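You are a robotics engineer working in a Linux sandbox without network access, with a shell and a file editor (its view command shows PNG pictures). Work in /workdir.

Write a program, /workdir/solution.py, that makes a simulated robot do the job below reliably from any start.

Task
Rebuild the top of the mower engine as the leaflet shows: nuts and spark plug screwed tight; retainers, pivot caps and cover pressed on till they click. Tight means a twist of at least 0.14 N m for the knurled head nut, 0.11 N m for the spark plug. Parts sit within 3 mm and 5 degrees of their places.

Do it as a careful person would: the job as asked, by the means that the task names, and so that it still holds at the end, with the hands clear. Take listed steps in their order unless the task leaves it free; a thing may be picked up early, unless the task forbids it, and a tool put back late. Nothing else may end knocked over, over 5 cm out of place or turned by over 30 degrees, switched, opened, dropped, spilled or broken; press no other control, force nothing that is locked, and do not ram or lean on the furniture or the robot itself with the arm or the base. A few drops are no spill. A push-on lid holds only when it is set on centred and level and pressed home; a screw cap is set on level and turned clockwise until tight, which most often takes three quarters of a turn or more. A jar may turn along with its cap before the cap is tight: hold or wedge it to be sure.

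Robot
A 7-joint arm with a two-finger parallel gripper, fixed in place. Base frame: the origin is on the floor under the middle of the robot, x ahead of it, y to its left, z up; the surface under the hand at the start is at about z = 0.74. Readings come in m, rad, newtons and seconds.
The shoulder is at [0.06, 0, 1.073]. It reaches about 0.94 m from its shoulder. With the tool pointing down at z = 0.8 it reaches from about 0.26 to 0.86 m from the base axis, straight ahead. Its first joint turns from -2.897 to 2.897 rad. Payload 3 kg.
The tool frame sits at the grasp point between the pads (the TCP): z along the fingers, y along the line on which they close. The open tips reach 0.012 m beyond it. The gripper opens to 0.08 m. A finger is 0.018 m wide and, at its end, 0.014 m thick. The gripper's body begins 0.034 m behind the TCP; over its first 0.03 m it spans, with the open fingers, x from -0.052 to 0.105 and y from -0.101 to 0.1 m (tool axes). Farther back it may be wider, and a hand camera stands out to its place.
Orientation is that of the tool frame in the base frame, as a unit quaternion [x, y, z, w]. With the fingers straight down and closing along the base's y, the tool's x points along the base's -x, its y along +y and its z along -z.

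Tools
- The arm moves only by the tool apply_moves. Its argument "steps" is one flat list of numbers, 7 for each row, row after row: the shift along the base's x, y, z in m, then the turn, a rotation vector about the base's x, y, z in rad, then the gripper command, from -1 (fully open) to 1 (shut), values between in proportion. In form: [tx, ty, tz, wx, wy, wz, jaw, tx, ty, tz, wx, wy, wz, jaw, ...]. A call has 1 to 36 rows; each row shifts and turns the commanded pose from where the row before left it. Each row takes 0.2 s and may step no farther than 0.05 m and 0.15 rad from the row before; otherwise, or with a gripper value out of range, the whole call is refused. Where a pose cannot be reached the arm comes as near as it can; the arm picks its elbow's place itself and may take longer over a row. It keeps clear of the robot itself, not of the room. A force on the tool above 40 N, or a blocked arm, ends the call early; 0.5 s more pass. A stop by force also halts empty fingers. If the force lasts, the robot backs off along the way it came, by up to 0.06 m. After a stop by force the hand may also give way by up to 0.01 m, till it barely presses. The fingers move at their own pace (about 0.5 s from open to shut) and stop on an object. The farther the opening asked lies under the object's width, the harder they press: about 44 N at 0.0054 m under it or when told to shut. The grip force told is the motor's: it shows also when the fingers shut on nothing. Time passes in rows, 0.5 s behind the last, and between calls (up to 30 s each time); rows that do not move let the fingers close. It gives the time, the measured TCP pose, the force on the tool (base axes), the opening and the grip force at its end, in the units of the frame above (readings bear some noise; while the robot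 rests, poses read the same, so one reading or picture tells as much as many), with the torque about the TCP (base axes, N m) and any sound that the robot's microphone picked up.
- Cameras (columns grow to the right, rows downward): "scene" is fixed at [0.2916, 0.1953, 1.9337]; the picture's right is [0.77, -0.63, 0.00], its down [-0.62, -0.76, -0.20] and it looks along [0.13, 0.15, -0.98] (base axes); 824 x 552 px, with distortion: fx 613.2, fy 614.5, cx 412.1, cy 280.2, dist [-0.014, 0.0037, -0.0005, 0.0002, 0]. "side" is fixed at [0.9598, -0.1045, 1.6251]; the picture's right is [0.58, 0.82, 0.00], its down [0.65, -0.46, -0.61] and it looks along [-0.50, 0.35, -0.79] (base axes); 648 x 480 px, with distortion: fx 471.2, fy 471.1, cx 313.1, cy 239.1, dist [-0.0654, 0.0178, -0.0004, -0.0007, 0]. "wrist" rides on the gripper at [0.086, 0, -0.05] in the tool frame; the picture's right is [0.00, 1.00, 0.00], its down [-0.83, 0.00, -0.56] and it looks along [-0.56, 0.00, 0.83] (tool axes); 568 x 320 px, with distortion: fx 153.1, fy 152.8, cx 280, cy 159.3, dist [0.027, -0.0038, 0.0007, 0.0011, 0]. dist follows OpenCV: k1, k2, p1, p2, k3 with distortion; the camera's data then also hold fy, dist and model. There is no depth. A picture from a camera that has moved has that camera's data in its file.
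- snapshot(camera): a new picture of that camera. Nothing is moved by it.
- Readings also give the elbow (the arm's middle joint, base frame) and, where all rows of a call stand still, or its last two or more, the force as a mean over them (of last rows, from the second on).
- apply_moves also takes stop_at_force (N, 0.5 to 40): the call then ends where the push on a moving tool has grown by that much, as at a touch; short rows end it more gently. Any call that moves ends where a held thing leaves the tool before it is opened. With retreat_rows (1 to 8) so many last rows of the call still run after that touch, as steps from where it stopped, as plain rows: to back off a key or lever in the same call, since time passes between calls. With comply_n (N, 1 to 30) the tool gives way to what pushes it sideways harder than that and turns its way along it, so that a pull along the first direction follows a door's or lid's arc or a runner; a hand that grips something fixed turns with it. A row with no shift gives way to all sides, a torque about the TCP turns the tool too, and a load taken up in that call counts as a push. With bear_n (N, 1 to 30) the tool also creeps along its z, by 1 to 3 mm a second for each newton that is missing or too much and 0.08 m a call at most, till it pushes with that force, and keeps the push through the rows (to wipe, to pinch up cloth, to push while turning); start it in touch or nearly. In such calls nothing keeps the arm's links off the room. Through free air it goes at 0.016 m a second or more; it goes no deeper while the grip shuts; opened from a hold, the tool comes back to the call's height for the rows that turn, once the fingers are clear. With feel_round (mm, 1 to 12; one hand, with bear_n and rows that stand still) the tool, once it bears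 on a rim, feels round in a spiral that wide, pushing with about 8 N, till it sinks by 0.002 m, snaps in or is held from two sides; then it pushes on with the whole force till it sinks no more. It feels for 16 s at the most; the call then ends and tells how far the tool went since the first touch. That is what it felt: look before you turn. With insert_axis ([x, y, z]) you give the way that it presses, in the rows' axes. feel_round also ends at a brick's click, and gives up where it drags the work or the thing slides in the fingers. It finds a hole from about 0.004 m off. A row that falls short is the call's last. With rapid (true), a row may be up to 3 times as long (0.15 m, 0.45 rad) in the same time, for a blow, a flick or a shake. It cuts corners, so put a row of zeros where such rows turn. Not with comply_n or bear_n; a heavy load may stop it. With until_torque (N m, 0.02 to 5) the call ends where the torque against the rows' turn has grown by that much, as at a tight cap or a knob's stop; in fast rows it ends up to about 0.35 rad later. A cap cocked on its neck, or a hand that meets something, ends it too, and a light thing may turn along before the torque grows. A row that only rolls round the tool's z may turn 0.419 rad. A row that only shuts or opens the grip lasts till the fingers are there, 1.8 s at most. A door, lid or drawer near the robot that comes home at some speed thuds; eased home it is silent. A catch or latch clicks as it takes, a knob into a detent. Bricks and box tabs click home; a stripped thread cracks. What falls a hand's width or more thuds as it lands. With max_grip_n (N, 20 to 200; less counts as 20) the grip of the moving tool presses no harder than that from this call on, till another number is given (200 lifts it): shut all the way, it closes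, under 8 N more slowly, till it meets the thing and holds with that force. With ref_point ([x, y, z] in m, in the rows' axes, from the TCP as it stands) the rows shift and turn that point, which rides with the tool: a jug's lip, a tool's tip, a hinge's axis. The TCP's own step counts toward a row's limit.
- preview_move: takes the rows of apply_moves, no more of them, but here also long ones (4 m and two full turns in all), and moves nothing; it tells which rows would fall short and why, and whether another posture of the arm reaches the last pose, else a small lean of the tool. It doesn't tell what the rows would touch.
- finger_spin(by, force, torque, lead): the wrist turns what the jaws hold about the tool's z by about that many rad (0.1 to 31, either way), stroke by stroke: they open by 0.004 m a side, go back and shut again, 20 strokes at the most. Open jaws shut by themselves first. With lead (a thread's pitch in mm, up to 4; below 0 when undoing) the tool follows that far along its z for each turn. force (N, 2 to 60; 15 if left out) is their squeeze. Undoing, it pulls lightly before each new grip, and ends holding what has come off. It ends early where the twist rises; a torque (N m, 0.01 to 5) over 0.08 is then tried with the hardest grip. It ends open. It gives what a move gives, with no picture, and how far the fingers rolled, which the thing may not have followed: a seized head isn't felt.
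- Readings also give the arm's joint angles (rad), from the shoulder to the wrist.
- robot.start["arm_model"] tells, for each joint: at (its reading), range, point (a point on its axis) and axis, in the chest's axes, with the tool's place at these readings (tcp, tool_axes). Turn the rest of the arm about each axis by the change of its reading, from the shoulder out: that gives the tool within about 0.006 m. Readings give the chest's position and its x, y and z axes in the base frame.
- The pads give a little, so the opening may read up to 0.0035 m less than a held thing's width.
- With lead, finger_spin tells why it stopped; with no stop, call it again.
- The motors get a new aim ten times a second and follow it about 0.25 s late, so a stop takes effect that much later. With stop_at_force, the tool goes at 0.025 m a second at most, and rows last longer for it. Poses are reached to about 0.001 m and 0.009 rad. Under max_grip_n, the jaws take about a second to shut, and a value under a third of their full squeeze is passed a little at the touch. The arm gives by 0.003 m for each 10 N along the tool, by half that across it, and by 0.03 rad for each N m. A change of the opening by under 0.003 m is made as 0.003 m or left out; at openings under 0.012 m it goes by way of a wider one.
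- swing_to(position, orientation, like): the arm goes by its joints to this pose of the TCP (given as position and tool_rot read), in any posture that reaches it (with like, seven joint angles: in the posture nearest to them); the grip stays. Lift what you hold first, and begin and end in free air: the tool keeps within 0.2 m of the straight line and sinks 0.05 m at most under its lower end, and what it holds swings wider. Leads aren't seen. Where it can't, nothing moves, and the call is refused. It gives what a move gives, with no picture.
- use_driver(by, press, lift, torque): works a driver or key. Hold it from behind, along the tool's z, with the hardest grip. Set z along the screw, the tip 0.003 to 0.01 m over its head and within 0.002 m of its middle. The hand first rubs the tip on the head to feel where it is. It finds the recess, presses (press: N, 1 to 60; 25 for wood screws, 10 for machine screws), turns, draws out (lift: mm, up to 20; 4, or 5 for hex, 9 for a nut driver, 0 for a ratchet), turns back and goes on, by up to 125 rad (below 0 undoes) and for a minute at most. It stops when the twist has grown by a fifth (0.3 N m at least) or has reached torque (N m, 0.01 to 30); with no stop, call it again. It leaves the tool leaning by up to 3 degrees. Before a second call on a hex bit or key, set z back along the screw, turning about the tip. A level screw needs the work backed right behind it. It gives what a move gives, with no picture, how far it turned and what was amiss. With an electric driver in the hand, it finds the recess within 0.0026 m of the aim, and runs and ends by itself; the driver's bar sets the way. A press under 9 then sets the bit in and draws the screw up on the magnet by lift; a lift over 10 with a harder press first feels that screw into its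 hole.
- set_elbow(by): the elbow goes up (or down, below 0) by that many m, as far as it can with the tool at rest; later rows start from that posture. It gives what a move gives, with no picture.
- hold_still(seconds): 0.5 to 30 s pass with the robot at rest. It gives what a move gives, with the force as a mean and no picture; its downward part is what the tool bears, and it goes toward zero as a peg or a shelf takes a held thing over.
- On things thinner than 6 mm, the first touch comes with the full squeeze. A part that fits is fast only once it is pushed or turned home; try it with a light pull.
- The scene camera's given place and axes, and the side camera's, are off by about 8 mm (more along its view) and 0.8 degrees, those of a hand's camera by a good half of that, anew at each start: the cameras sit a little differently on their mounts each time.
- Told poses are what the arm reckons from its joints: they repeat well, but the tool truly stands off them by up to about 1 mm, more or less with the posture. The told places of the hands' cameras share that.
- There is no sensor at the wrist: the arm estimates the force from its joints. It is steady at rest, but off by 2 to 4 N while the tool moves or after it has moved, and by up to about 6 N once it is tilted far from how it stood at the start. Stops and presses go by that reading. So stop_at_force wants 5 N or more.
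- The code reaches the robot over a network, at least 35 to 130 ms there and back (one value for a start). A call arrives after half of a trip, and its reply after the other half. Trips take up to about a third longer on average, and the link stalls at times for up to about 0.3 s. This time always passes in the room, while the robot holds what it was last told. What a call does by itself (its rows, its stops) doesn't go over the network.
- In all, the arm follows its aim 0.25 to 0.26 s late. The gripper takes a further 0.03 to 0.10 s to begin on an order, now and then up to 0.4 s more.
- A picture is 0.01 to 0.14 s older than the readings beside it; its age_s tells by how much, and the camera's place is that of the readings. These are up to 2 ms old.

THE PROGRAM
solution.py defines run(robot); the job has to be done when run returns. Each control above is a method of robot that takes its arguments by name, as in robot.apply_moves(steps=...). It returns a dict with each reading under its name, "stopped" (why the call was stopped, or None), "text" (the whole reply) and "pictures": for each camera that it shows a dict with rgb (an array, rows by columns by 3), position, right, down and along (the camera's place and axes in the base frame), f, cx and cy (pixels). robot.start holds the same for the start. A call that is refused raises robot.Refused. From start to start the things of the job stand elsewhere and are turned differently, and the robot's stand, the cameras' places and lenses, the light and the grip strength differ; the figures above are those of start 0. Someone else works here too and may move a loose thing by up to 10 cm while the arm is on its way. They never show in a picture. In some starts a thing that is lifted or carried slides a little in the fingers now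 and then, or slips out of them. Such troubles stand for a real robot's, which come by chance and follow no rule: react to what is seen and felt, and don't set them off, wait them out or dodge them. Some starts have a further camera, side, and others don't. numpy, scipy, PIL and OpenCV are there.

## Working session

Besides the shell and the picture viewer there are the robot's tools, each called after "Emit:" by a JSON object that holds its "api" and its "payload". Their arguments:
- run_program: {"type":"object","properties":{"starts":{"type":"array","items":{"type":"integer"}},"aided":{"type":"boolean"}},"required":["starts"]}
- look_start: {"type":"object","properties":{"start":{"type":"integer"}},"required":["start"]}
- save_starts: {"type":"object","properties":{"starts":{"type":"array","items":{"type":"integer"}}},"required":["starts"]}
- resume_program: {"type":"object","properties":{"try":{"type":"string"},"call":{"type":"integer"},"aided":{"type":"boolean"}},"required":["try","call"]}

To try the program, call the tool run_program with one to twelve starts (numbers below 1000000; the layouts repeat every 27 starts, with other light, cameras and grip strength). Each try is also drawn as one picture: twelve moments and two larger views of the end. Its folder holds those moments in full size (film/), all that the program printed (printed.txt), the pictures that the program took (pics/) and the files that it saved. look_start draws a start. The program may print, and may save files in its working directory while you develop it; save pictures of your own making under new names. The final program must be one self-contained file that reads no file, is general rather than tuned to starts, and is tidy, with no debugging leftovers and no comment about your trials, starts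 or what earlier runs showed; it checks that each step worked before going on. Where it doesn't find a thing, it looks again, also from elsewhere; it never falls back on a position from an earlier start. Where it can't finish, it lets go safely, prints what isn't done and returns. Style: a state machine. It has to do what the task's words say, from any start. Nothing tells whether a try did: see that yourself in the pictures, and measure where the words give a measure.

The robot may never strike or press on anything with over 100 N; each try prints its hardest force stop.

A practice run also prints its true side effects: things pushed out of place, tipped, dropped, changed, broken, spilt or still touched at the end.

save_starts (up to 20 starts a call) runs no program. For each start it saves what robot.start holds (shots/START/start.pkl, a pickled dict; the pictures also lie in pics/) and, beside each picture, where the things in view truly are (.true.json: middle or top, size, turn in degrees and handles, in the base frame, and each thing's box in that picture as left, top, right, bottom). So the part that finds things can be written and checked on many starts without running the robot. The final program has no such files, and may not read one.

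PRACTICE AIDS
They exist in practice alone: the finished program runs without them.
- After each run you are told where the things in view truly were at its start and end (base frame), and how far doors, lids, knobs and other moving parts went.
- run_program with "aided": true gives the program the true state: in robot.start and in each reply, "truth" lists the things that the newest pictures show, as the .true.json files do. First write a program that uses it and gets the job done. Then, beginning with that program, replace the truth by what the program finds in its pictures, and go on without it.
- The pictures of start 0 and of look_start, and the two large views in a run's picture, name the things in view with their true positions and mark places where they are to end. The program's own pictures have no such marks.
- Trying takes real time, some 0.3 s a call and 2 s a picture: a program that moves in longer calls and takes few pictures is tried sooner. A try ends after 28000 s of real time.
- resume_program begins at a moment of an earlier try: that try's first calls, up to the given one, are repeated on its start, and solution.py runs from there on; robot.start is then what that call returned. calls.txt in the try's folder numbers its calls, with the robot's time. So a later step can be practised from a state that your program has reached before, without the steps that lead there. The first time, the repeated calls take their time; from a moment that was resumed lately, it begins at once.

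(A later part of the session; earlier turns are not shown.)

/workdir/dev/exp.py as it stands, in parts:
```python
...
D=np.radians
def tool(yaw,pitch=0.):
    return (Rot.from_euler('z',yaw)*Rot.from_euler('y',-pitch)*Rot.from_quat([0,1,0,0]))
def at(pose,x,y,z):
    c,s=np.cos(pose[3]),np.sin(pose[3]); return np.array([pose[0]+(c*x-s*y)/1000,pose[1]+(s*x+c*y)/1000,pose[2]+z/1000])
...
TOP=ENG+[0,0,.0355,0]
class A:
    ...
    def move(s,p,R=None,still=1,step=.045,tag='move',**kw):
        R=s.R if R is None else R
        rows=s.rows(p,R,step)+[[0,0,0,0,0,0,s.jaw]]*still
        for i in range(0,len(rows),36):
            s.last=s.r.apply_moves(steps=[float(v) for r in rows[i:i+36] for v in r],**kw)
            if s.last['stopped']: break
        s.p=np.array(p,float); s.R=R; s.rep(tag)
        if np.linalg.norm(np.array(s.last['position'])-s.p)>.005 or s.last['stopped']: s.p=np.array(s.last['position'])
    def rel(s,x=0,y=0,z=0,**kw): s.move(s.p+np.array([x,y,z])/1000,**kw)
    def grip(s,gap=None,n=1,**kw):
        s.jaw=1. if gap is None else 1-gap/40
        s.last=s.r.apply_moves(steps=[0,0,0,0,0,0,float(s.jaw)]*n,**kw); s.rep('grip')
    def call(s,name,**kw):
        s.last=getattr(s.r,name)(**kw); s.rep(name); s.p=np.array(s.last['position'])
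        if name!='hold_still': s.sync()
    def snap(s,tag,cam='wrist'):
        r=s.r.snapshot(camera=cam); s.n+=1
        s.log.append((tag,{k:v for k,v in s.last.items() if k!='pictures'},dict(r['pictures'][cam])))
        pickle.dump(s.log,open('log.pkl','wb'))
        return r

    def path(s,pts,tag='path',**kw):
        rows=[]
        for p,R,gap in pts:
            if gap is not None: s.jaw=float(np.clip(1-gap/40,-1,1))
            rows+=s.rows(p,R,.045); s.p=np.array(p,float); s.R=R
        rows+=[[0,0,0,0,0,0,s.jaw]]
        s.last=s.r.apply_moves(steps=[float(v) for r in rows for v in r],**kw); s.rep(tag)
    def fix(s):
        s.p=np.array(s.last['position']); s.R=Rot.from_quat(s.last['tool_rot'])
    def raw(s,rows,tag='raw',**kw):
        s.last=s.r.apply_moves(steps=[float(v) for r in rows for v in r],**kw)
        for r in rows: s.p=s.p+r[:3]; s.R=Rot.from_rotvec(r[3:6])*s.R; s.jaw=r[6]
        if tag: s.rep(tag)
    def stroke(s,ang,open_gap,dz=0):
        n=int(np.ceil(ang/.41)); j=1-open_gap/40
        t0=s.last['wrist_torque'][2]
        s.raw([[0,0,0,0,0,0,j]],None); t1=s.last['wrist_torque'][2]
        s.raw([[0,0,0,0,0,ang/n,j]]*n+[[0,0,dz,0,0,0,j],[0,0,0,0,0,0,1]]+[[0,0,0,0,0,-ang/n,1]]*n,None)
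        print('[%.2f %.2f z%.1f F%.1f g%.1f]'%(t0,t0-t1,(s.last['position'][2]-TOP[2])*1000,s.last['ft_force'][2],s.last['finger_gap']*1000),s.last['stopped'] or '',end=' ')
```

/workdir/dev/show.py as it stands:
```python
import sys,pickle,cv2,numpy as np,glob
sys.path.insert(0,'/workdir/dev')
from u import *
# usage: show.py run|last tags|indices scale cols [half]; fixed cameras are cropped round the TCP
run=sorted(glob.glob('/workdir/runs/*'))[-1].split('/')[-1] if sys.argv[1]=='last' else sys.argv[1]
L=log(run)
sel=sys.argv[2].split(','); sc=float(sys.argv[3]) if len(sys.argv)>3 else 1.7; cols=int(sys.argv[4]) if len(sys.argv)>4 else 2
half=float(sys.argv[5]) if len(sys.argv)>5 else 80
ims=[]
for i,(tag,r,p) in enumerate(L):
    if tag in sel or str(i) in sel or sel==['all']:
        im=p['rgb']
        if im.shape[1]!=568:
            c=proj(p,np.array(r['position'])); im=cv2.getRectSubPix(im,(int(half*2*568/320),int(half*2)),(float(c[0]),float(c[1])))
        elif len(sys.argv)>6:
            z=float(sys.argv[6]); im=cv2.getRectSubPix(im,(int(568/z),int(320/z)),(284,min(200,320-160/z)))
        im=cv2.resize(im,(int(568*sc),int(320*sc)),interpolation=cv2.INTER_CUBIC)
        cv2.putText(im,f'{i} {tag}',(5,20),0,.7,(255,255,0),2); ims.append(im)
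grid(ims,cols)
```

Emit:
{"api": "resume_program", "payload": {"try": "021_start3", "call": 225, "aided": true}}

```text
start 3: the program ran to its end; ended at 658 s after 101 calls; force stops 6, the hardest at 58 N; side effects: none; picture: runs/022_start3/film.png
truly, at the start (base frame, m): copper head gasket middle [0.325, 0.631, 0.755], turned -38.0 degrees; cylinder head middle [0.169, 0.53, 0.78], turned 110.0 degrees; push rod middle [0.677, 0.316, 0.808], turned -46.0 degrees; valve spring middle [0.6, 0.103, 0.75], turned 57.0 degrees; rocker arm middle [0.244, 0.834, 0.745], turned 172.0 degrees; push rod middle [0.712, 0.277, 0.808], turned -46.0 degrees; valve spring middle [0.673, 0.481, 0.75], turned -108.0 degrees; rocker arm middle [0.407, 0.706, 0.745], turned 1.0 degrees; knurled head nut middle [0.539, 0.266, 0.749], turned -26.0 degrees; knurled head nut middle [0.514, 0.223, 0.749], turned 132.0 degrees; knurled head nut middle [0.703, -0.018, 0.749], turned 86.0 degrees; knurled head nut middle [0.553, 0.21, 0.749], turned 41.0 degrees; spark plug middle [0.45, 0.205, 0.75], turned -124.0 degrees; spring retainer middle [0.557, 0.576, 0.744], turned 118.0 degrees; spring retainer middle [0.755, 0.442, 0.744], turned 97.0 degrees; red pivot cap middle [0.589, 0.148, 0.748], turned 51.0 degrees
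truly, at the end (base frame, m): copper head gasket middle [0.457, 0.458, 0.901], turned -45.0 degrees; cylinder head middle [0.457, 0.458, 0.942], turned -46.0 degrees; push rod middle [0.677, 0.316, 0.808], turned -46.0 degrees; valve spring middle [0.6, 0.103, 0.75], turned 57.0 degrees; rocker arm middle [0.244, 0.834, 0.745], turned 172.0 degrees; push rod middle [0.712, 0.277, 0.808], turned -46.0 degrees; valve spring middle [0.673, 0.481, 0.75], turned -108.0 degrees; rocker arm middle [0.407, 0.706, 0.745], turned 1.0 degrees; knurled head nut middle [0.393, 0.461, 0.944], turned 59.0 degrees; knurled head nut middle [0.508, 0.44, 0.944], turned 81.0 degrees; knurled head nut middle [0.464, 0.466, 0.944], turned 6.0 degrees; knurled head nut middle [0.461, 0.393, 0.944], turned 127.0 degrees; spark plug middle [0.45, 0.205, 0.75], turned -124.0 degrees; spring retainer middle [0.557, 0.576, 0.744], turned 118.0 degrees; spring retainer middle [0.755, 0.442, 0.744], turned 97.0 degrees; red pivot cap middle [0.589, 0.148, 0.748], turned 51.0 degrees
es on the row's line, as far along as the tool  
28 raw [0.4515, 0.4697, 0.9967] [ 0.3 -0.3 -0.9] [ -8  -6 -16] F [-0.3, 1.4, -0.1] T [-0.1, 0.15, -0.04] gap 0.016 42.7 t 598.8  
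29 raw [0.4516, 0.4699, 0.9946] [ 0.4 -0.1  0. ] [ -7  -8 -14] F [-0.3, 1.6, 2.0] T [-0.07, 0.15, -0.01] gap 0.016 42.6 t 600.4  
30 raw [0.4514, 0.47, 0.9933] [ 0.2  0.  -0.1] [-2  9 -9] F [0.6, 1.1, -0.3] T [-0.14, 0.22, -0.01] gap 0.016 42.6 t 603.3  
31 raw [0.4518, 0.4699, 0.9955] [ 0.6 -0.1 -0.9] [ -3  10 -11] F [1.1, 2.1, -0.1] T [-0.17, 0.2, -0.02] gap 0.016 42.6 t 604.9  
32 raw [0.4518, 0.4696, 0.993] [ 0.6 -0.4 -0.4] [ -3  10 -11] F [1.2, 1.9, 0.8] T [-0.19, 0.27, 0.1] gap 0.016 43.1 t 606.4  
[0.10 0.01 z56.6 F1.0 g0.0]  [-0.01 0.00 z58.9 F0.9 g18.0] stopped in row 7: the force on the tool passed its limit at 43 N (the readings are from after the stop); the commanded pose is now the measured one [0.01 -0.04 z59.3 F6.2 g0.0]  [0.12 0.09 z59.0 F5.1 g0.2] stopped in row 10: the force on the tool passed its limit at 40 N (the readings are from after the stop); the commanded pose is now the measured one [-0.03 0.05 z58.2 F0.3 g24.0]  [0.14 0.00 z57.8 F0.8 g24.0]  [0.13 0.00 z57.9 F0.8 g24.0]  [0.14 0.00 z57.9 F0.9 g24.0]  [0.13 -0.01 z57.9 F0.8 g24.0]  [0.13 0.00 z57.9 F0.8 g24.0]  [0.13 -0.01 z57.9 F0.9 g24.0]  [0.13 -0.01 z57.9 F0.8 g24.0]  [0.13 -0.01 z57.9 F0.8 g24.0]  [0.13 0.00 z57.9 F0.8 g24.0]  [0.14 0.01 z57.9 F1.0 g24.0]  [0.13 0.00 z57.9 F0.8 g24.0]  [0.14 0.01 z57.9 F0.8 g24.0]  [0.13 0.00 z57.9 F0.9 g24.0]  [0.14 0.00 z57.9 F0.9 g24.0]  [0.13 0.00 z57.9 F0.9 g24.0]  [0.14 0.01 z57.9 F0.9 g24.0]  
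33 grip [0.4664, 0.4687, 0.9931] [15.2 -1.3  3.4] [   -2    48 -2166] F [0.3, 0.8, 0.9] T [-0.02, 0.06, 0.13] gap 0.0272 0.1 t 652.2  
34 move [0.4656, 0.4686, 1.063] [14.4 -1.4  3.3] [   -2    48 -2166] F [0.6, 0.1, 0.5] T [-0.01, 0.17, -0.05] gap 0.0272 0.1 t 653.4  
35 move [0.4657, 0.4687, 1.063] [16.5 18.1 -2.2] [   61    40 -1846] F [0.5, 0.2, 0.5] T [-0.01, 0.16, -0.05] gap 0.0272 0.1 t 654.2  {'out of reach, approached as far as the arm can': 'row 1 (row 1: joint 7 at its end (1 is at the shoulder); short by 0.002 m and 0.14 rad)'}
      out of reach, approached as far as the arm can: row 1 (row 1: joint 7 at its end (1 is at the shoulder); short by 0.002 m and 0.14 rad)
37 swing_to [0.4501, 0.2045, 0.9494] [ -15.6 -264.2 -113.6] [  -1    2 1759] F [0.2, 2.0, 0.6] T [-0.08, 0.05, 0.05] gap 0.0272 0.1 t 657.8  
[-1.311, 0.55, 1.775, 2.52, -0.721, 0.888, -1.539]
```

```bash
cd /workdir; tail -1 $(ls -d runs/* | tail -1)/calls.txt; sed -n '11,18p' $(ls -d runs/* | tail -1)/printed.txt | cut -c1-400
```

```text
326 657.8 s swing_to
11 move [0.4599, 0.3934, 0.9613] [-0.1  0.   8.1] [0 0 0] F [0.6, 1.6, 1.1] T [0.05, 0.12, 0.16] gap 0.017 42.9 t 497.4 stopped in row 3: F changed by as much as was asked; aim now lies on the row's line, as far along as the tool  
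12 raw [0.4599, 0.3936, 0.9646] [0.  0.2 0.3] [0 0 0] F [-0.2, 2.0, -0.4] T [0.06, 0.01, 0.0] gap 0.017 43.2 t 498.9  
13 raw [0.4597, 0.3935, 0.9619] [-0.2  0.1  0.6] [0 0 0] F [-0.2, 1.7, 0.4] T [0.12, 0.0, 0.0] gap 0.017 43.7 t 500.5  
14 raw [0.461, 0.393, 0.9607] [ 1.1 -0.4  0.6] [-3 -2  1] F [3.5, 1.3, 0.3] T [-0.09, 0.2, -0.03] gap 0.017 42.4 t 503.5  
15 raw [0.461, 0.393, 0.9607] [ 1.1 -0.4 -2.4] [-3 -2  1] F [4.7, 2.2, -4.1] T [-0.06, 0.19, -0.03] gap 0.017 43.2 t 505.0  
16 raw [0.461, 0.393, 0.9607] [ 1.1 -0.4  0.6] [-3 -2  1] F [3.6, 1.4, 0.4] T [-0.1, 0.21, -0.02] gap 0.017 42.8 t 506.6  
[-0.02 -0.11 z23.2 F0.3 g16.0]  [0.00 0.02 z22.6 F0.3 g17.2]  [0.07 0.01 z22.8 F3.1 g16.0]  [-0.04 -0.03 z20.9 F0.1 g17.0]  [0.05 0.00 z20.5 F-2.4 g16.0]  [-0.10 -0.11 z21.0 F0.6 g17.0]  [-0.06 0.06 z20.8 F1.6 g16.0]  [-0.16 -0.01 z20.6 F-0.2 g17.0]  [0.05 0.02 z20.6 F0.1 g16.0]  [-0.09 -0.01 z20.8 F0.8 g16.2]  [0.39 0.33 z21.6 F0.7 g16.2]  
17 grip [0.46, 0.3933, 0.9566] [ 0.1 -0.1 -0. ] [-1  4 -4] F [0.6, 1.1, 0.9] T [-0.12, 0.2, 0.06] gap 0.0262 0.0 t 577.9  
```

```bash
cd /workdir; grep -n " 57[789]\.\| 58[01]\." runs/022_start3/calls.txt | head; cat > solution.py <<'E'
import sys; sys.path.insert(0,'/workdir/dev')
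from exp import *
def run(robot):
    a=A(robot); a.jaw=1-30/40
    PL=np.array([.45,.205,.74,D(-34)])
    a.move(at(PL,0,0,300),tool(D(60))); a.move(at(PL,0,0,200),tool(D(-34),D(0))); print(a.last['joint angles'])
    a.move(at(PL,0,0,60),tool(D(-34),D(0)));a.snap('pre')
    # tool x towards the thread: yaw+180
    a.move(at(PL,0,0,200),tool(D(60)));a.move(at(PL,0,0,200),tool(D(146))); a.move(at(PL,0,0,200),tool(D(146),D(-35))); print(a.last['joint angles'])
    a.move(at(PL,-8,0,50)); a.fix(); a.snap('pre')
    a.move(at(PL,-8,0,16.5),step=.005,stop_at_force=6); a.grip(max_grip_n=200); a.snap('held')
    a.move(at(PL,-8,0,300)); a.snap('held')
    a.move(at(PL,-8,0,330),tool(D(45)))
    a.move(at(TOP,0,-34,130),tool(D(45),D(20)));print(a.last['joint angles'])
    a.move(at(TOP,0,-34,80),tool(D(45),D(55)));print(a.last['joint angles']); a.snap('over'); a.snap('over','side')
E
```

```text
264:264 577.9 s apply_moves
265:265 579.0 s apply_moves
```

Emit:
{"api": "resume_program", "payload": {"try": "022_start3", "call": 265, "aided": true}}

```text
start 3: the program ran to its end; ended at 612 s after 19 calls; force stops 0; side effects: eng plug is still touched; picture: runs/023_start3/film.png
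truly, at the start (base frame, m): copper head gasket middle [0.325, 0.631, 0.755], turned -38.0 degrees; cylinder head middle [0.169, 0.53, 0.78], turned 110.0 degrees; push rod middle [0.677, 0.316, 0.808], turned -46.0 degrees; valve spring middle [0.6, 0.103, 0.75], turned 57.0 degrees; rocker arm middle [0.244, 0.834, 0.745], turned 172.0 degrees; push rod middle [0.712, 0.277, 0.808], turned -46.0 degrees; valve spring middle [0.673, 0.481, 0.75], turned -108.0 degrees; rocker arm middle [0.407, 0.706, 0.745], turned 1.0 degrees; knurled head nut middle [0.539, 0.266, 0.749], turned -26.0 degrees; knurled head nut middle [0.514, 0.223, 0.749], turned 132.0 degrees; knurled head nut middle [0.703, -0.018, 0.749], turned 86.0 degrees; knurled head nut middle [0.553, 0.21, 0.749], turned 41.0 degrees; spark plug middle [0.45, 0.205, 0.75], turned -124.0 degrees; spring retainer middle [0.557, 0.576, 0.744], turned 118.0 degrees; spring retainer middle [0.755, 0.442, 0.744], turned 97.0 degrees; red pivot cap middle [0.589, 0.148, 0.748], turned 51.0 degrees
truly, at the end (base frame, m): copper head gasket middle [0.457, 0.458, 0.901], turned -45.0 degrees; cylinder head middle [0.458, 0.457, 0.942], turned -46.0 degrees; push rod middle [0.677, 0.316, 0.808], turned -46.0 degrees; valve spring middle [0.6, 0.103, 0.75], turned 57.0 degrees; rocker arm middle [0.244, 0.834, 0.745], turned 172.0 degrees; push rod middle [0.712, 0.277, 0.808], turned -46.0 degrees; valve spring middle [0.673, 0.481, 0.75], turned -108.0 degrees; rocker arm middle [0.407, 0.706, 0.745], turned 1.0 degrees; knurled head nut middle [0.393, 0.461, 0.944], turned 59.0 degrees; knurled head nut middle [0.508, 0.44, 0.944], turned 81.0 degrees; knurled head nut middle [0.703, -0.018, 0.749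], turned 86.0 degrees; knurled head nut middle [0.461, 0.393, 0.944], turned 127.0 degrees; spark plug middle [0.43, 0.43, 1.006], turned 137.0 degrees; spring retainer middle [0.557, 0.576, 0.744], turned 118.0 degrees; spring retainer middle [0.755, 0.442, 0.744], turned 97.0 degrees; red pivot cap middle [0.589, 0.148, 0.748], turned 51.0 degrees
1 move [0.4494, 0.2056, 1.0391] [-0.6  0.6 -0.9] [ 4 -2  4] F [0.3, 1.1, 1.2] T [0.01, 0.19, -0.09] gap 0.0302 0.0 t 582.4  
2 move [0.4499, 0.2059, 0.9396] [-0.1  0.9 -0.4] [-3  3 -3] F [0.9, 1.3, 1.1] T [-0.08, 0.18, 0.0] gap 0.0302 0.1 t 585.6  
[1.108, -0.127, -0.632, 2.571, -0.122, 0.679, 1.173]
3 move [0.4497, 0.2061, 0.7999] [-0.3  1.1 -0.1] [-2  1 -1] F [0.3, 1.2, 1.1] T [0.04, 0.17, 0.06] gap 0.0302 0.0 t 587.1  
5 move [0.4492, 0.2054, 0.9398] [-0.8  0.4 -0.2] [ 1 -2  0] F [0.5, 0.5, 0.0] T [-0.05, 0.21, 0.04] gap 0.0302 0.1 t 590.4  
6 move [0.4491, 0.2062, 0.9402] [-0.9  1.2  0.2] [1 2 3] F [0.6, 0.8, 1.2] T [0.09, 0.19, -0.15] gap 0.0302 0.1 t 593.3  
7 move [0.45, 0.2062, 0.9401] [0.  1.2 0.1] [ 2 -4  3] F [1.2, 1.6, 0.8] T [-0.14, 0.34, 0.02] gap 0.0302 0.0 t 595.1  
[0.97, -0.131, -0.368, 2.635, -1.098, 0.698, -1.052]
8 move [0.4428, 0.2107, 0.7903] [-0.6  1.2  0.3] [ 2 -4  3] F [1.1, -0.4, 2.2] T [0.08, 0.35, 0.12] gap 0.0302 0.0 t 596.7  
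10 move [0.4434, 0.2088, 0.7564] [ 0.  -0.7 -0.1] [0 0 0] F [-0.1, 1.4, 1.3] T [-0.21, -0.02, -0.05] gap 0.0302 0.1 t 598.9  
11 grip [0.4434, 0.2087, 0.7566] [ 0.  -0.8  0.1] [0 0 0] F [0.1, 1.2, 1.6] T [-0.22, -0.02, -0.05] gap 0.021 42.8 t 599.9  
13 move [0.4434, 0.2089, 1.0404] [ 0.  -0.6  0.4] [-2  3  2] F [1.0, 0.6, 0.0] T [-0.15, 0.18, -0.01] gap 0.021 43.2 t 602.1  
15 move [0.4435, 0.2086, 1.0693] [ 0.1 -0.9 -0.7] [4 0 0] F [1.2, 1.5, 0.9] T [-0.14, 0.17, 0.12] gap 0.021 42.9 t 605.7  
16 move [0.4251, 0.4263, 1.064] [-0.1 -0.2 -1.2] [7 2 1] F [-0.8, -0.2, -0.4] T [0.06, 0.11, 0.11] gap 0.021 43.0 t 607.6  
[1.04, -0.098, -0.175, 2.318, -0.068, 0.567, 0.129]
17 move [0.4253, 0.4255, 1.0139] [ 0.1 -1.  -1.3] [ 6 -2  2] F [-0.5, -0.7, 1.3] T [-0.1, 0.28, 0.2] gap 0.021 42.5 t 611.8  
[2.354, -0.883, -1.524, 2.449, -2.248, 0.656, 1.6]
```

```bash
cd /workdir; tail -1 $(ls -d runs/* | tail -1)/calls.txt; python dev/show.py last 1,2,3,4,5 1 2 60 1.3
```

```text
284 611.9 s snapshot
```

View /workdir/tmp/a.png

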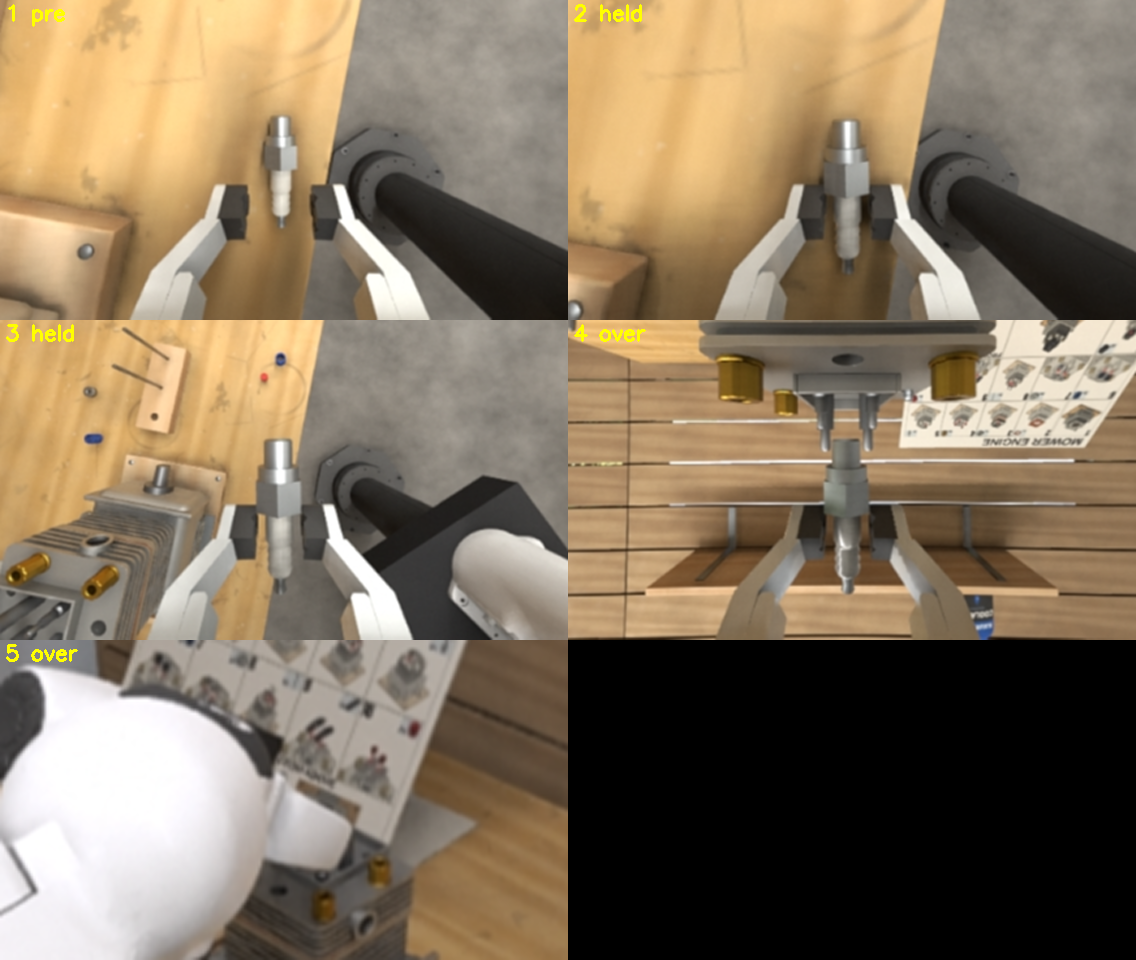

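```bash
cd /workdir; cat > solution.py <<'E'
import sys; sys.path.insert(0,'/workdir/dev')
from exp import *
def run(robot):
    a=A(robot,1)
    a.rel(-4.5,-3.5,-30,step=.01); a.snap('over')
    a.rel(z=-20,step=.002,stop_at_force=5); a.snap('in'); print('tip above head',(a.last['position'][2]-.0079-.035-TOP[2])*1000)
    a.raw([[0,0,0,0,0,-.1,1]]*4,ref_point=[.0047,.0045,0]); a.fix(); a.snap('turned')
    a.raw([[0,0,.001,0,0,0,1]]*3+[[0,0,0,0,0,0,1]]*2)
    a.raw([[0,0,-.001,0,0,0,1]]*3+[[0,0,0,0,0,0,1]]*2)
    a.grip(34); a.snap('open')
    a.move(a.p-a.R.apply([0,0,.06])); a.snap('away')
E
```

```text
(no output)
```

Emit:
{"api": "resume_program", "payload": {"try": "023_start3", "call": 284, "aided": true}}

```text
start 3: the program ran to its end; ended at 623 s after 12 calls; force stops 0; side effects: none; picture: runs/024_start3/film.png
truly, at the start (base frame, m): copper head gasket middle [0.325, 0.631, 0.755], turned -38.0 degrees; cylinder head middle [0.169, 0.53, 0.78], turned 110.0 degrees; push rod middle [0.677, 0.316, 0.808], turned -46.0 degrees; valve spring middle [0.6, 0.103, 0.75], turned 57.0 degrees; rocker arm middle [0.244, 0.834, 0.745], turned 172.0 degrees; push rod middle [0.712, 0.277, 0.808], turned -46.0 degrees; valve spring middle [0.673, 0.481, 0.75], turned -108.0 degrees; rocker arm middle [0.407, 0.706, 0.745], turned 1.0 degrees; knurled head nut middle [0.539, 0.266, 0.749], turned -26.0 degrees; knurled head nut middle [0.514, 0.223, 0.749], turned 132.0 degrees; knurled head nut middle [0.703, -0.018, 0.749], turned 86.0 degrees; knurled head nut middle [0.553, 0.21, 0.749], turned 41.0 degrees; spark plug middle [0.45, 0.205, 0.75], turned -124.0 degrees; spring retainer middle [0.557, 0.576, 0.744], turned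 118.0 degrees; spring retainer middle [0.755, 0.442, 0.744], turned 97.0 degrees; red pivot cap middle [0.589, 0.148, 0.748], turned 51.0 degrees
truly, at the end (base frame, m): copper head gasket middle [0.457, 0.458, 0.901], turned -45.0 degrees; cylinder head middle [0.458, 0.457, 0.942], turned -46.0 degrees; push rod middle [0.677, 0.316, 0.808], turned -46.0 degrees; valve spring middle [0.6, 0.103, 0.75], turned 57.0 degrees; rocker arm middle [0.244, 0.834, 0.745], turned 172.0 degrees; push rod middle [0.712, 0.277, 0.808], turned -46.0 degrees; valve spring middle [0.673, 0.481, 0.75], turned -108.0 degrees; rocker arm middle [0.407, 0.706, 0.745], turned 1.0 degrees; knurled head nut middle [0.393, 0.461, 0.944], turned 59.0 degrees; knurled head nut middle [0.508, 0.44, 0.944], turned 81.0 degrees; knurled head nut middle [0.703, -0.018, 0.749], turned 86.0 degrees; knurled head nut middle [0.461, 0.393, 0.944], turned 127.0 degrees; spark plug middle [0.426, 0.427, 0.962], turned 114.0 degrees; spring retainer middle [0.557, 0.576, 0.744], turned 118.0 degrees; spring retainer middle [0.755, 0.442, 0.744], turned 97.0 degrees; red pivot cap middle [0.589, 0.148, 0.748], turned 51.0 degrees
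1 move [0.4212, 0.422, 0.9844] [0.6 0.  0.4] [-2  0 -2] F [-0.8, 0.1, 1.4] T [-0.09, 0.18, 0.11] gap 0.021 42.9 t 613.5  
3 move [0.4206, 0.4226, 0.9705] [0.  0.6 6.5] [0 0 0] F [-0.5, -0.5, 3.0] T [-0.02, 0.18, 0.31] gap 0.021 42.8 t 616.0 stopped in row 9: F changed by as much as was asked; aim now lies on the row's line, as far along as the tool  
tip above head -7.600000000000051
5 raw [0.4192, 0.4248, 0.9705] [-1.4  2.2  0. ] [0 3 1] F [-1.2, 3.2, 2.1] T [-0.1, 0.25, 0.32] gap 0.0212 43.2 t 617.4  
7 raw [0.4192, 0.4248, 0.9705] [ 0.  0. -3.] [-3  4 -1] F [-0.6, 2.4, -6.5] T [-0.09, 0.31, 0.33] gap 0.021 42.8 t 619.0  
8 raw [0.4192, 0.4248, 0.9705] [0. 0. 0.] [0 0 0] F [0.3, 0.2, 1.8] T [-0.12, 0.25, 0.29] gap 0.021 43.1 t 620.6  
9 grip [0.4194, 0.4247, 0.9705] [ 0.2 -0.1  0. ] [0 0 0] F [0.9, -0.7, 1.8] T [-0.11, 0.24, 0.3] gap 0.034 0.0 t 621.6  
11 move [0.3744, 0.4057, 1.0048] [ 0.7 -0.3  0. ] [0 0 0] F [0.7, 0.2, 2.0] T [-0.14, 0.29, 0.08] gap 0.034 0.1 t 622.8
```

```bash
cd /workdir; tail -1 $(ls -d runs/* | tail -1)/calls.txt; python dev/show.py last 0,1,3,4 .9 2 60 1.5
```

```text
296 622.9 s snapshot
```

View /workdir/tmp/a.png

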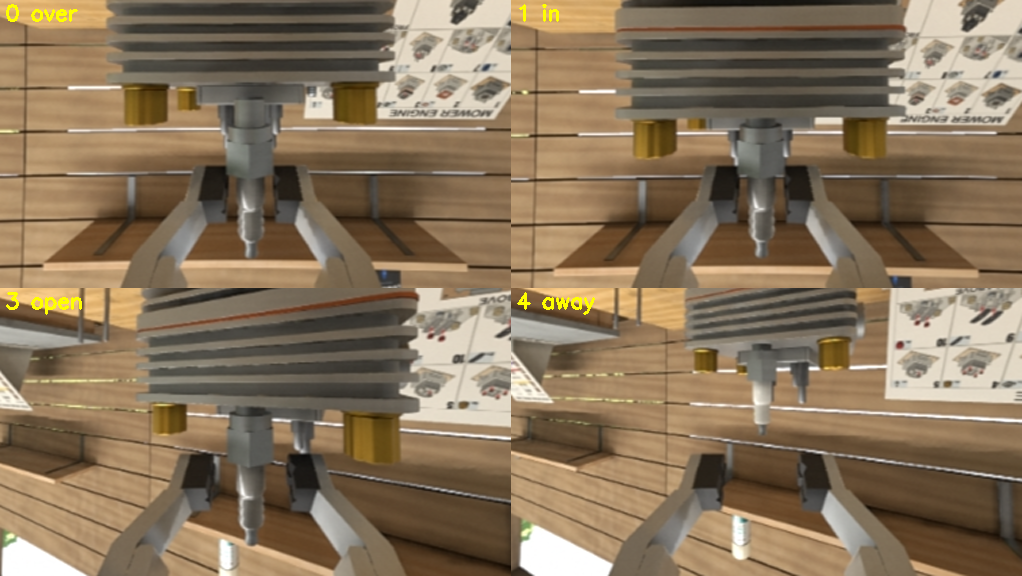

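```bash
cd /workdir; cat > solution.py <<'E'
import sys; sys.path.insert(0,'/workdir/dev')
from exp import *
def run(robot):
    a=A(robot); a.rel(z=80)
    R=tool(D(170)); H=TOP+[.0006,0,0,0]
    a.call('swing_to',position=[float(v) for v in at(H,0,-34,130)],orientation=[float(v) for v in R.as_quat()],like=[.8,.1,0,2,0,1,-2.1]); print(a.last['joint angles'])
    a.jaw=1-24/40; a.move(at(H,0,-34,80),R); a.fix()
    a.move(at(H,0,-34,25+12),R,step=.01,stop_at_force=8); a.snap('on')
    a.grip(max_grip_n=200)
    a.raw([[0,0,0,0,0,-.3,1]]*12)
    for k in range(7): a.stroke(3.6,20,0)
    print(); a.grip(30); a.move(at(H,0,-34,14+12),step=.003,stop_at_force=6); a.snap('hex')
    a.raw([[0,0,0,0,0,.3,a.jaw]]*6); a.grip()
    for k in range(14):
        a.move(a.p,Rot.from_euler('z',-.1)*a.R,still=1,tag='turn')
E
```

```text
(no output)
```

Emit:
{"api": "resume_program", "payload": {"try": "024_start3", "call": 296, "aided": true}}

```text
start 3: the program ran to its end; ended at 701 s after 40 calls; force stops 0; side effects: eng plug is still touched; picture: runs/025_start3/film.png
truly, at the start (base frame, m): copper head gasket middle [0.325, 0.631, 0.755], turned -38.0 degrees; cylinder head middle [0.169, 0.53, 0.78], turned 110.0 degrees; push rod middle [0.677, 0.316, 0.808], turned -46.0 degrees; valve spring middle [0.6, 0.103, 0.75], turned 57.0 degrees; rocker arm middle [0.244, 0.834, 0.745], turned 172.0 degrees; push rod middle [0.712, 0.277, 0.808], turned -46.0 degrees; valve spring middle [0.673, 0.481, 0.75], turned -108.0 degrees; rocker arm middle [0.407, 0.706, 0.745], turned 1.0 degrees; knurled head nut middle [0.539, 0.266, 0.749], turned -26.0 degrees; knurled head nut middle [0.514, 0.223, 0.749], turned 132.0 degrees; knurled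 head nut middle [0.703, -0.018, 0.749], turned 86.0 degrees; knurled head nut middle [0.553, 0.21, 0.749], turned 41.0 degrees; spark plug middle [0.45, 0.205, 0.75], turned -124.0 degrees; spring retainer middle [0.557, 0.576, 0.744], turned 118.0 degrees; spring retainer middle [0.755, 0.442, 0.744], turned 97.0 degrees; red pivot cap middle [0.589, 0.148, 0.748], turned 51.0 degrees
truly, at the end (base frame, m): copper head gasket middle [0.457, 0.458, 0.901], turned -45.0 degrees; cylinder head middle [0.458, 0.457, 0.942], turned -46.0 degrees; push rod middle [0.677, 0.316, 0.808], turned -46.0 degrees; valve spring middle [0.6, 0.103, 0.75], turned 57.0 degrees; rocker arm middle [0.244, 0.834, 0.745], turned 172.0 degrees; push rod middle [0.712, 0.277, 0.808], turned -46.0 degrees; valve spring middle [0.673, 0.481, 0.75], turned -108.0 degrees; rocker arm middle [0.407, 0.706, 0.745], turned 1.0 degrees; knurled head nut middle [0.393, 0.461, 0.944], turned 59.0 degrees; knurled head nut middle [0.508, 0.44, 0.944], turned 81.0 degrees; knurled head nut middle [0.703, -0.018, 0.749], turned 86.0 degrees; knurled head nut middle [0.461, 0.393, 0.944], turned 127.0 degrees; spark plug middle [0.426, 0.427, 0.958], turned 136.0 degrees; spring retainer middle [0.557, 0.576, 0.744], turned 118.0 degrees; spring retainer middle [0.755, 0.442, 0.744], turned 97.0 degrees; red pivot cap middle [0.589, 0.148, 0.748], turned 51.0 degrees
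11 42.9 t 637.6  
[0.10 0.02 z36.4 F2.2 g11.0]  [-0.13 -0.06 z36.5 F0.3 g11.0]  [-0.13 0.08 z36.2 F1.9 g11.0]  [-0.07 -0.02 z36.5 F1.5 g11.0]  [-0.15 -0.13 z36.5 F0.9 g11.0]  [-0.18 0.02 z37.0 F0.5 g11.0]  [0.08 0.03 z37.2 F0.0 g11.0]  
8 grip [0.4253, 0.4268, 0.9724] [-0.5  0.3  0.2] [-4 -5  3] F [1.0, 0.5, -0.3] T [-0.05, 0.11, 0.08] gap 0.03 0.1 t 683.6  
9 move [0.4256, 0.4269, 0.9616] [-0.2  0.4  0.4] [-4 -5  3] F [0.2, 1.3, 1.2] T [-0.09, -0.02, 0.07] gap 0.03 0.1 t 685.2  
11 raw [0.4254, 0.4269, 0.9619] [-0.4  0.4  0.7] [ 3  2 12] F [0.7, 0.5, 1.7] T [-0.03, 0.15, 0.0] gap 0.03 0.1 t 687.0  
12 grip [0.4252, 0.4271, 0.962] [-0.6  0.6  0.8] [3 2 1] F [-0.7, 1.4, 1.6] T [-0.05, 0.17, 0.09] gap 0.0196 43.2 t 688.0  
13 turn [0.4253, 0.427, 0.9619] [-0.5  0.5  0.7] [ 4 -2 20] F [0.0, 3.4, 1.2] T [-0.04, 0.19, 0.59] gap 0.0204 43.0 t 688.9  
14 turn [0.4251, 0.4267, 0.9619] [-0.7  0.2  0.7] [ 4 -3 18] F [0.0, 1.3, 0.4] T [-0.01, 0.24, 0.52] gap 0.0212 43.4 t 689.9  
15 turn [0.425, 0.4266, 0.9618] [-0.8  0.1  0.6] [ 3 -3 11] F [0.9, 0.9, 0.8] T [0.09, 0.32, 0.4] gap 0.0214 42.9 t 690.9  
16 turn [0.425, 0.4267, 0.9618] [-0.8  0.2  0.6] [ 4 -5 13] F [-0.2, 1.1, 1.6] T [0.05, 0.15, 0.25] gap 0.0214 42.7 t 691.8  
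17 turn [0.425, 0.4267, 0.9618] [-0.8  0.2  0.6] [ 4 -5  6] F [0.2, 0.7, 1.4] T [0.05, 0.12, 0.08] gap 0.0212 43.4 t 692.8  
18 turn [0.4249, 0.4267, 0.9618] [-0.9  0.2  0.6] [ 4 -5  2] F [-0.1, 1.1, 1.6] T [0.02, 0.2, 0.12] gap 0.0206 43.1 t 693.7  
19 turn [0.4248, 0.4269, 0.9619] [-1.   0.4  0.7] [ 3 -5 -1] F [-0.4, 1.1, 1.5] T [0.09, 0.13, 0.0] gap 0.0196 43.3 t 694.7  
20 turn [0.425, 0.4269, 0.9619] [-0.8  0.4  0.7] [ 3 -7 -3] F [1.4, 2.0, 3.9] T [-0.12, 0.27, -0.24] gap 0.0192 43.2 t 695.7  
21 turn [0.4248, 0.4268, 0.9619] [-1.   0.3  0.7] [  1 -10  14] F [1.4, 1.2, 0.5] T [-0.07, 0.26, 0.34] gap 0.0186 43.1 t 696.6  
22 turn [0.4246, 0.427, 0.9618] [-1.2  0.5  0.6] [ 4 -6 23] F [-2.1, 1.7, 1.6] T [-0.15, 0.13, 0.78] gap 0.019 43.2 t 697.6  
23 turn [0.4246, 0.4269, 0.9618] [-1.2  0.4  0.6] [-2 -2 19] F [-3.0, 0.9, 2.0] T [0.02, 0.27, 0.47] gap 0.0198 43.4 t 698.5  
24 turn [0.4252, 0.4269, 0.9618] [-0.6  0.4  0.6] [ 0 -2 17] F [-0.7, 4.7, 1.0] T [-0.06, 0.1, 0.4] gap 0.0208 42.9 t 699.5  
25 turn [0.4254, 0.427, 0.9618] [-0.4  0.5  0.6] [ 0 -2 13] F [0.0, 0.7, 0.3] T [-0.02, 0.13, 0.37] gap 0.0212 42.7 t 700.5  
26 turn [0.4253, 0.427, 0.9619] [-0.5  0.5  0.7] [ 0 -2 14] F [-0.1, 0.5, 2.1] T [-0.05, 0.12, 0.25] gap 0.0214 42.7 t 701.4
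```

```bash
cd /workdir; tail -16 $(ls -d runs/* | tail -1)/calls.txt | head -3; head -12 $(ls -d runs/* | tail -1)/printed.txt | cut -c1-300
```

```text
321 687.0 s apply_moves
322 688.0 s apply_moves
323 688.9 s apply_moves
1 move [0.3742, 0.4054, 1.0849] [-0.3 -0.2  0.2] [0 0 0] F [-0.3, 0.6, -0.1] T [-0.06, 0.06, 0.13] gap 0.034 0.1 t 624.0  
2 swing_to [0.4262, 0.4269, 1.0652] [ 51.7  21.3 -19.5] [-1253  -146  2328] F [-0.1, 0.9, 1.5] T [-0.11, 0.27, -0.09] gap 0.034 0.0 t 630.0  
[1.002, 0.047, -0.143, 2.026, 0.01, 1.065, -2.117]
3 move [0.4256, 0.4259, 1.0149] [-0.2 -0.6 -0.3] [-3 -6 -6] F [1.1, 1.7, 2.1] T [-0.19, 0.26, 0.06] gap 0.024 0.1 t 631.1  
4 move [0.4251, 0.4267, 0.9723] [-0.7  0.2  0.1] [1 6 2] F [0.7, 0.9, 1.7] T [-0.14, 0.29, 0.1] gap 0.024 0.1 t 633.6  
6 grip [0.4251, 0.4271, 0.9724] [-0.7  0.6  0.2] [3 6 2] F [0.8, 2.3, 1.7] T [-0.11, 0.28, 0.13] gap 0.011 43.1 t 634.6  
7 raw [0.4254, 0.427, 0.9718] [-0.4  0.5 -0.4] [-5 -3 -2] F [-0.2, 4.3, 1.2] T [-0.01, 0.21, 0.1] gap 0.011 42.9 t 637.6  
[0.10 0.02 z36.4 F2.2 g11.0]  [-0.13 -0.06 z36.5 F0.3 g11.0]  [-0.13 0.08 z36.2 F1.9 g11.0]  [-0.07 -0.02 z36.5 F1.5 g11.0]  [-0.15 -0.13 z36.5 F0.9 g11.0]  [-0.18 0.02 z37.0 F0.5 g11.0]  [0.08 0.03 z37.2 F0.0 g11.0]  
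8 grip [0.4253, 0.4268, 0.9724] [-0.5  0.3  0.2] [-4 -5  3] F [1.0, 0.5, -0.3] T [-0.05, 0.11, 0.08] gap 0.03 0.1 t 683.6  
9 move [0.4256, 0.4269, 0.9616] [-0.2  0.4  0.4] [-4 -5  3] F [0.2, 1.3, 1.2] T [-0.09, -0.02, 0.07] gap 0.03 0.1 t 685.2  
11 raw [0.4254, 0.4269, 0.9619] [-0.4  0.4  0.7] [ 3  2 12] F [0.7, 0.5, 1.7] T [-0.03, 0.15, 0.0] gap 0.03 0.1 t 687.0  
12 grip [0.4252, 0.4271, 0.962] [-0.6  0.6  0.8] [3 2 1] F [-0.7, 1.4, 1.6] T [-0.05, 0.17, 0.09] gap 0.0196 43.2 t 688.0  
```

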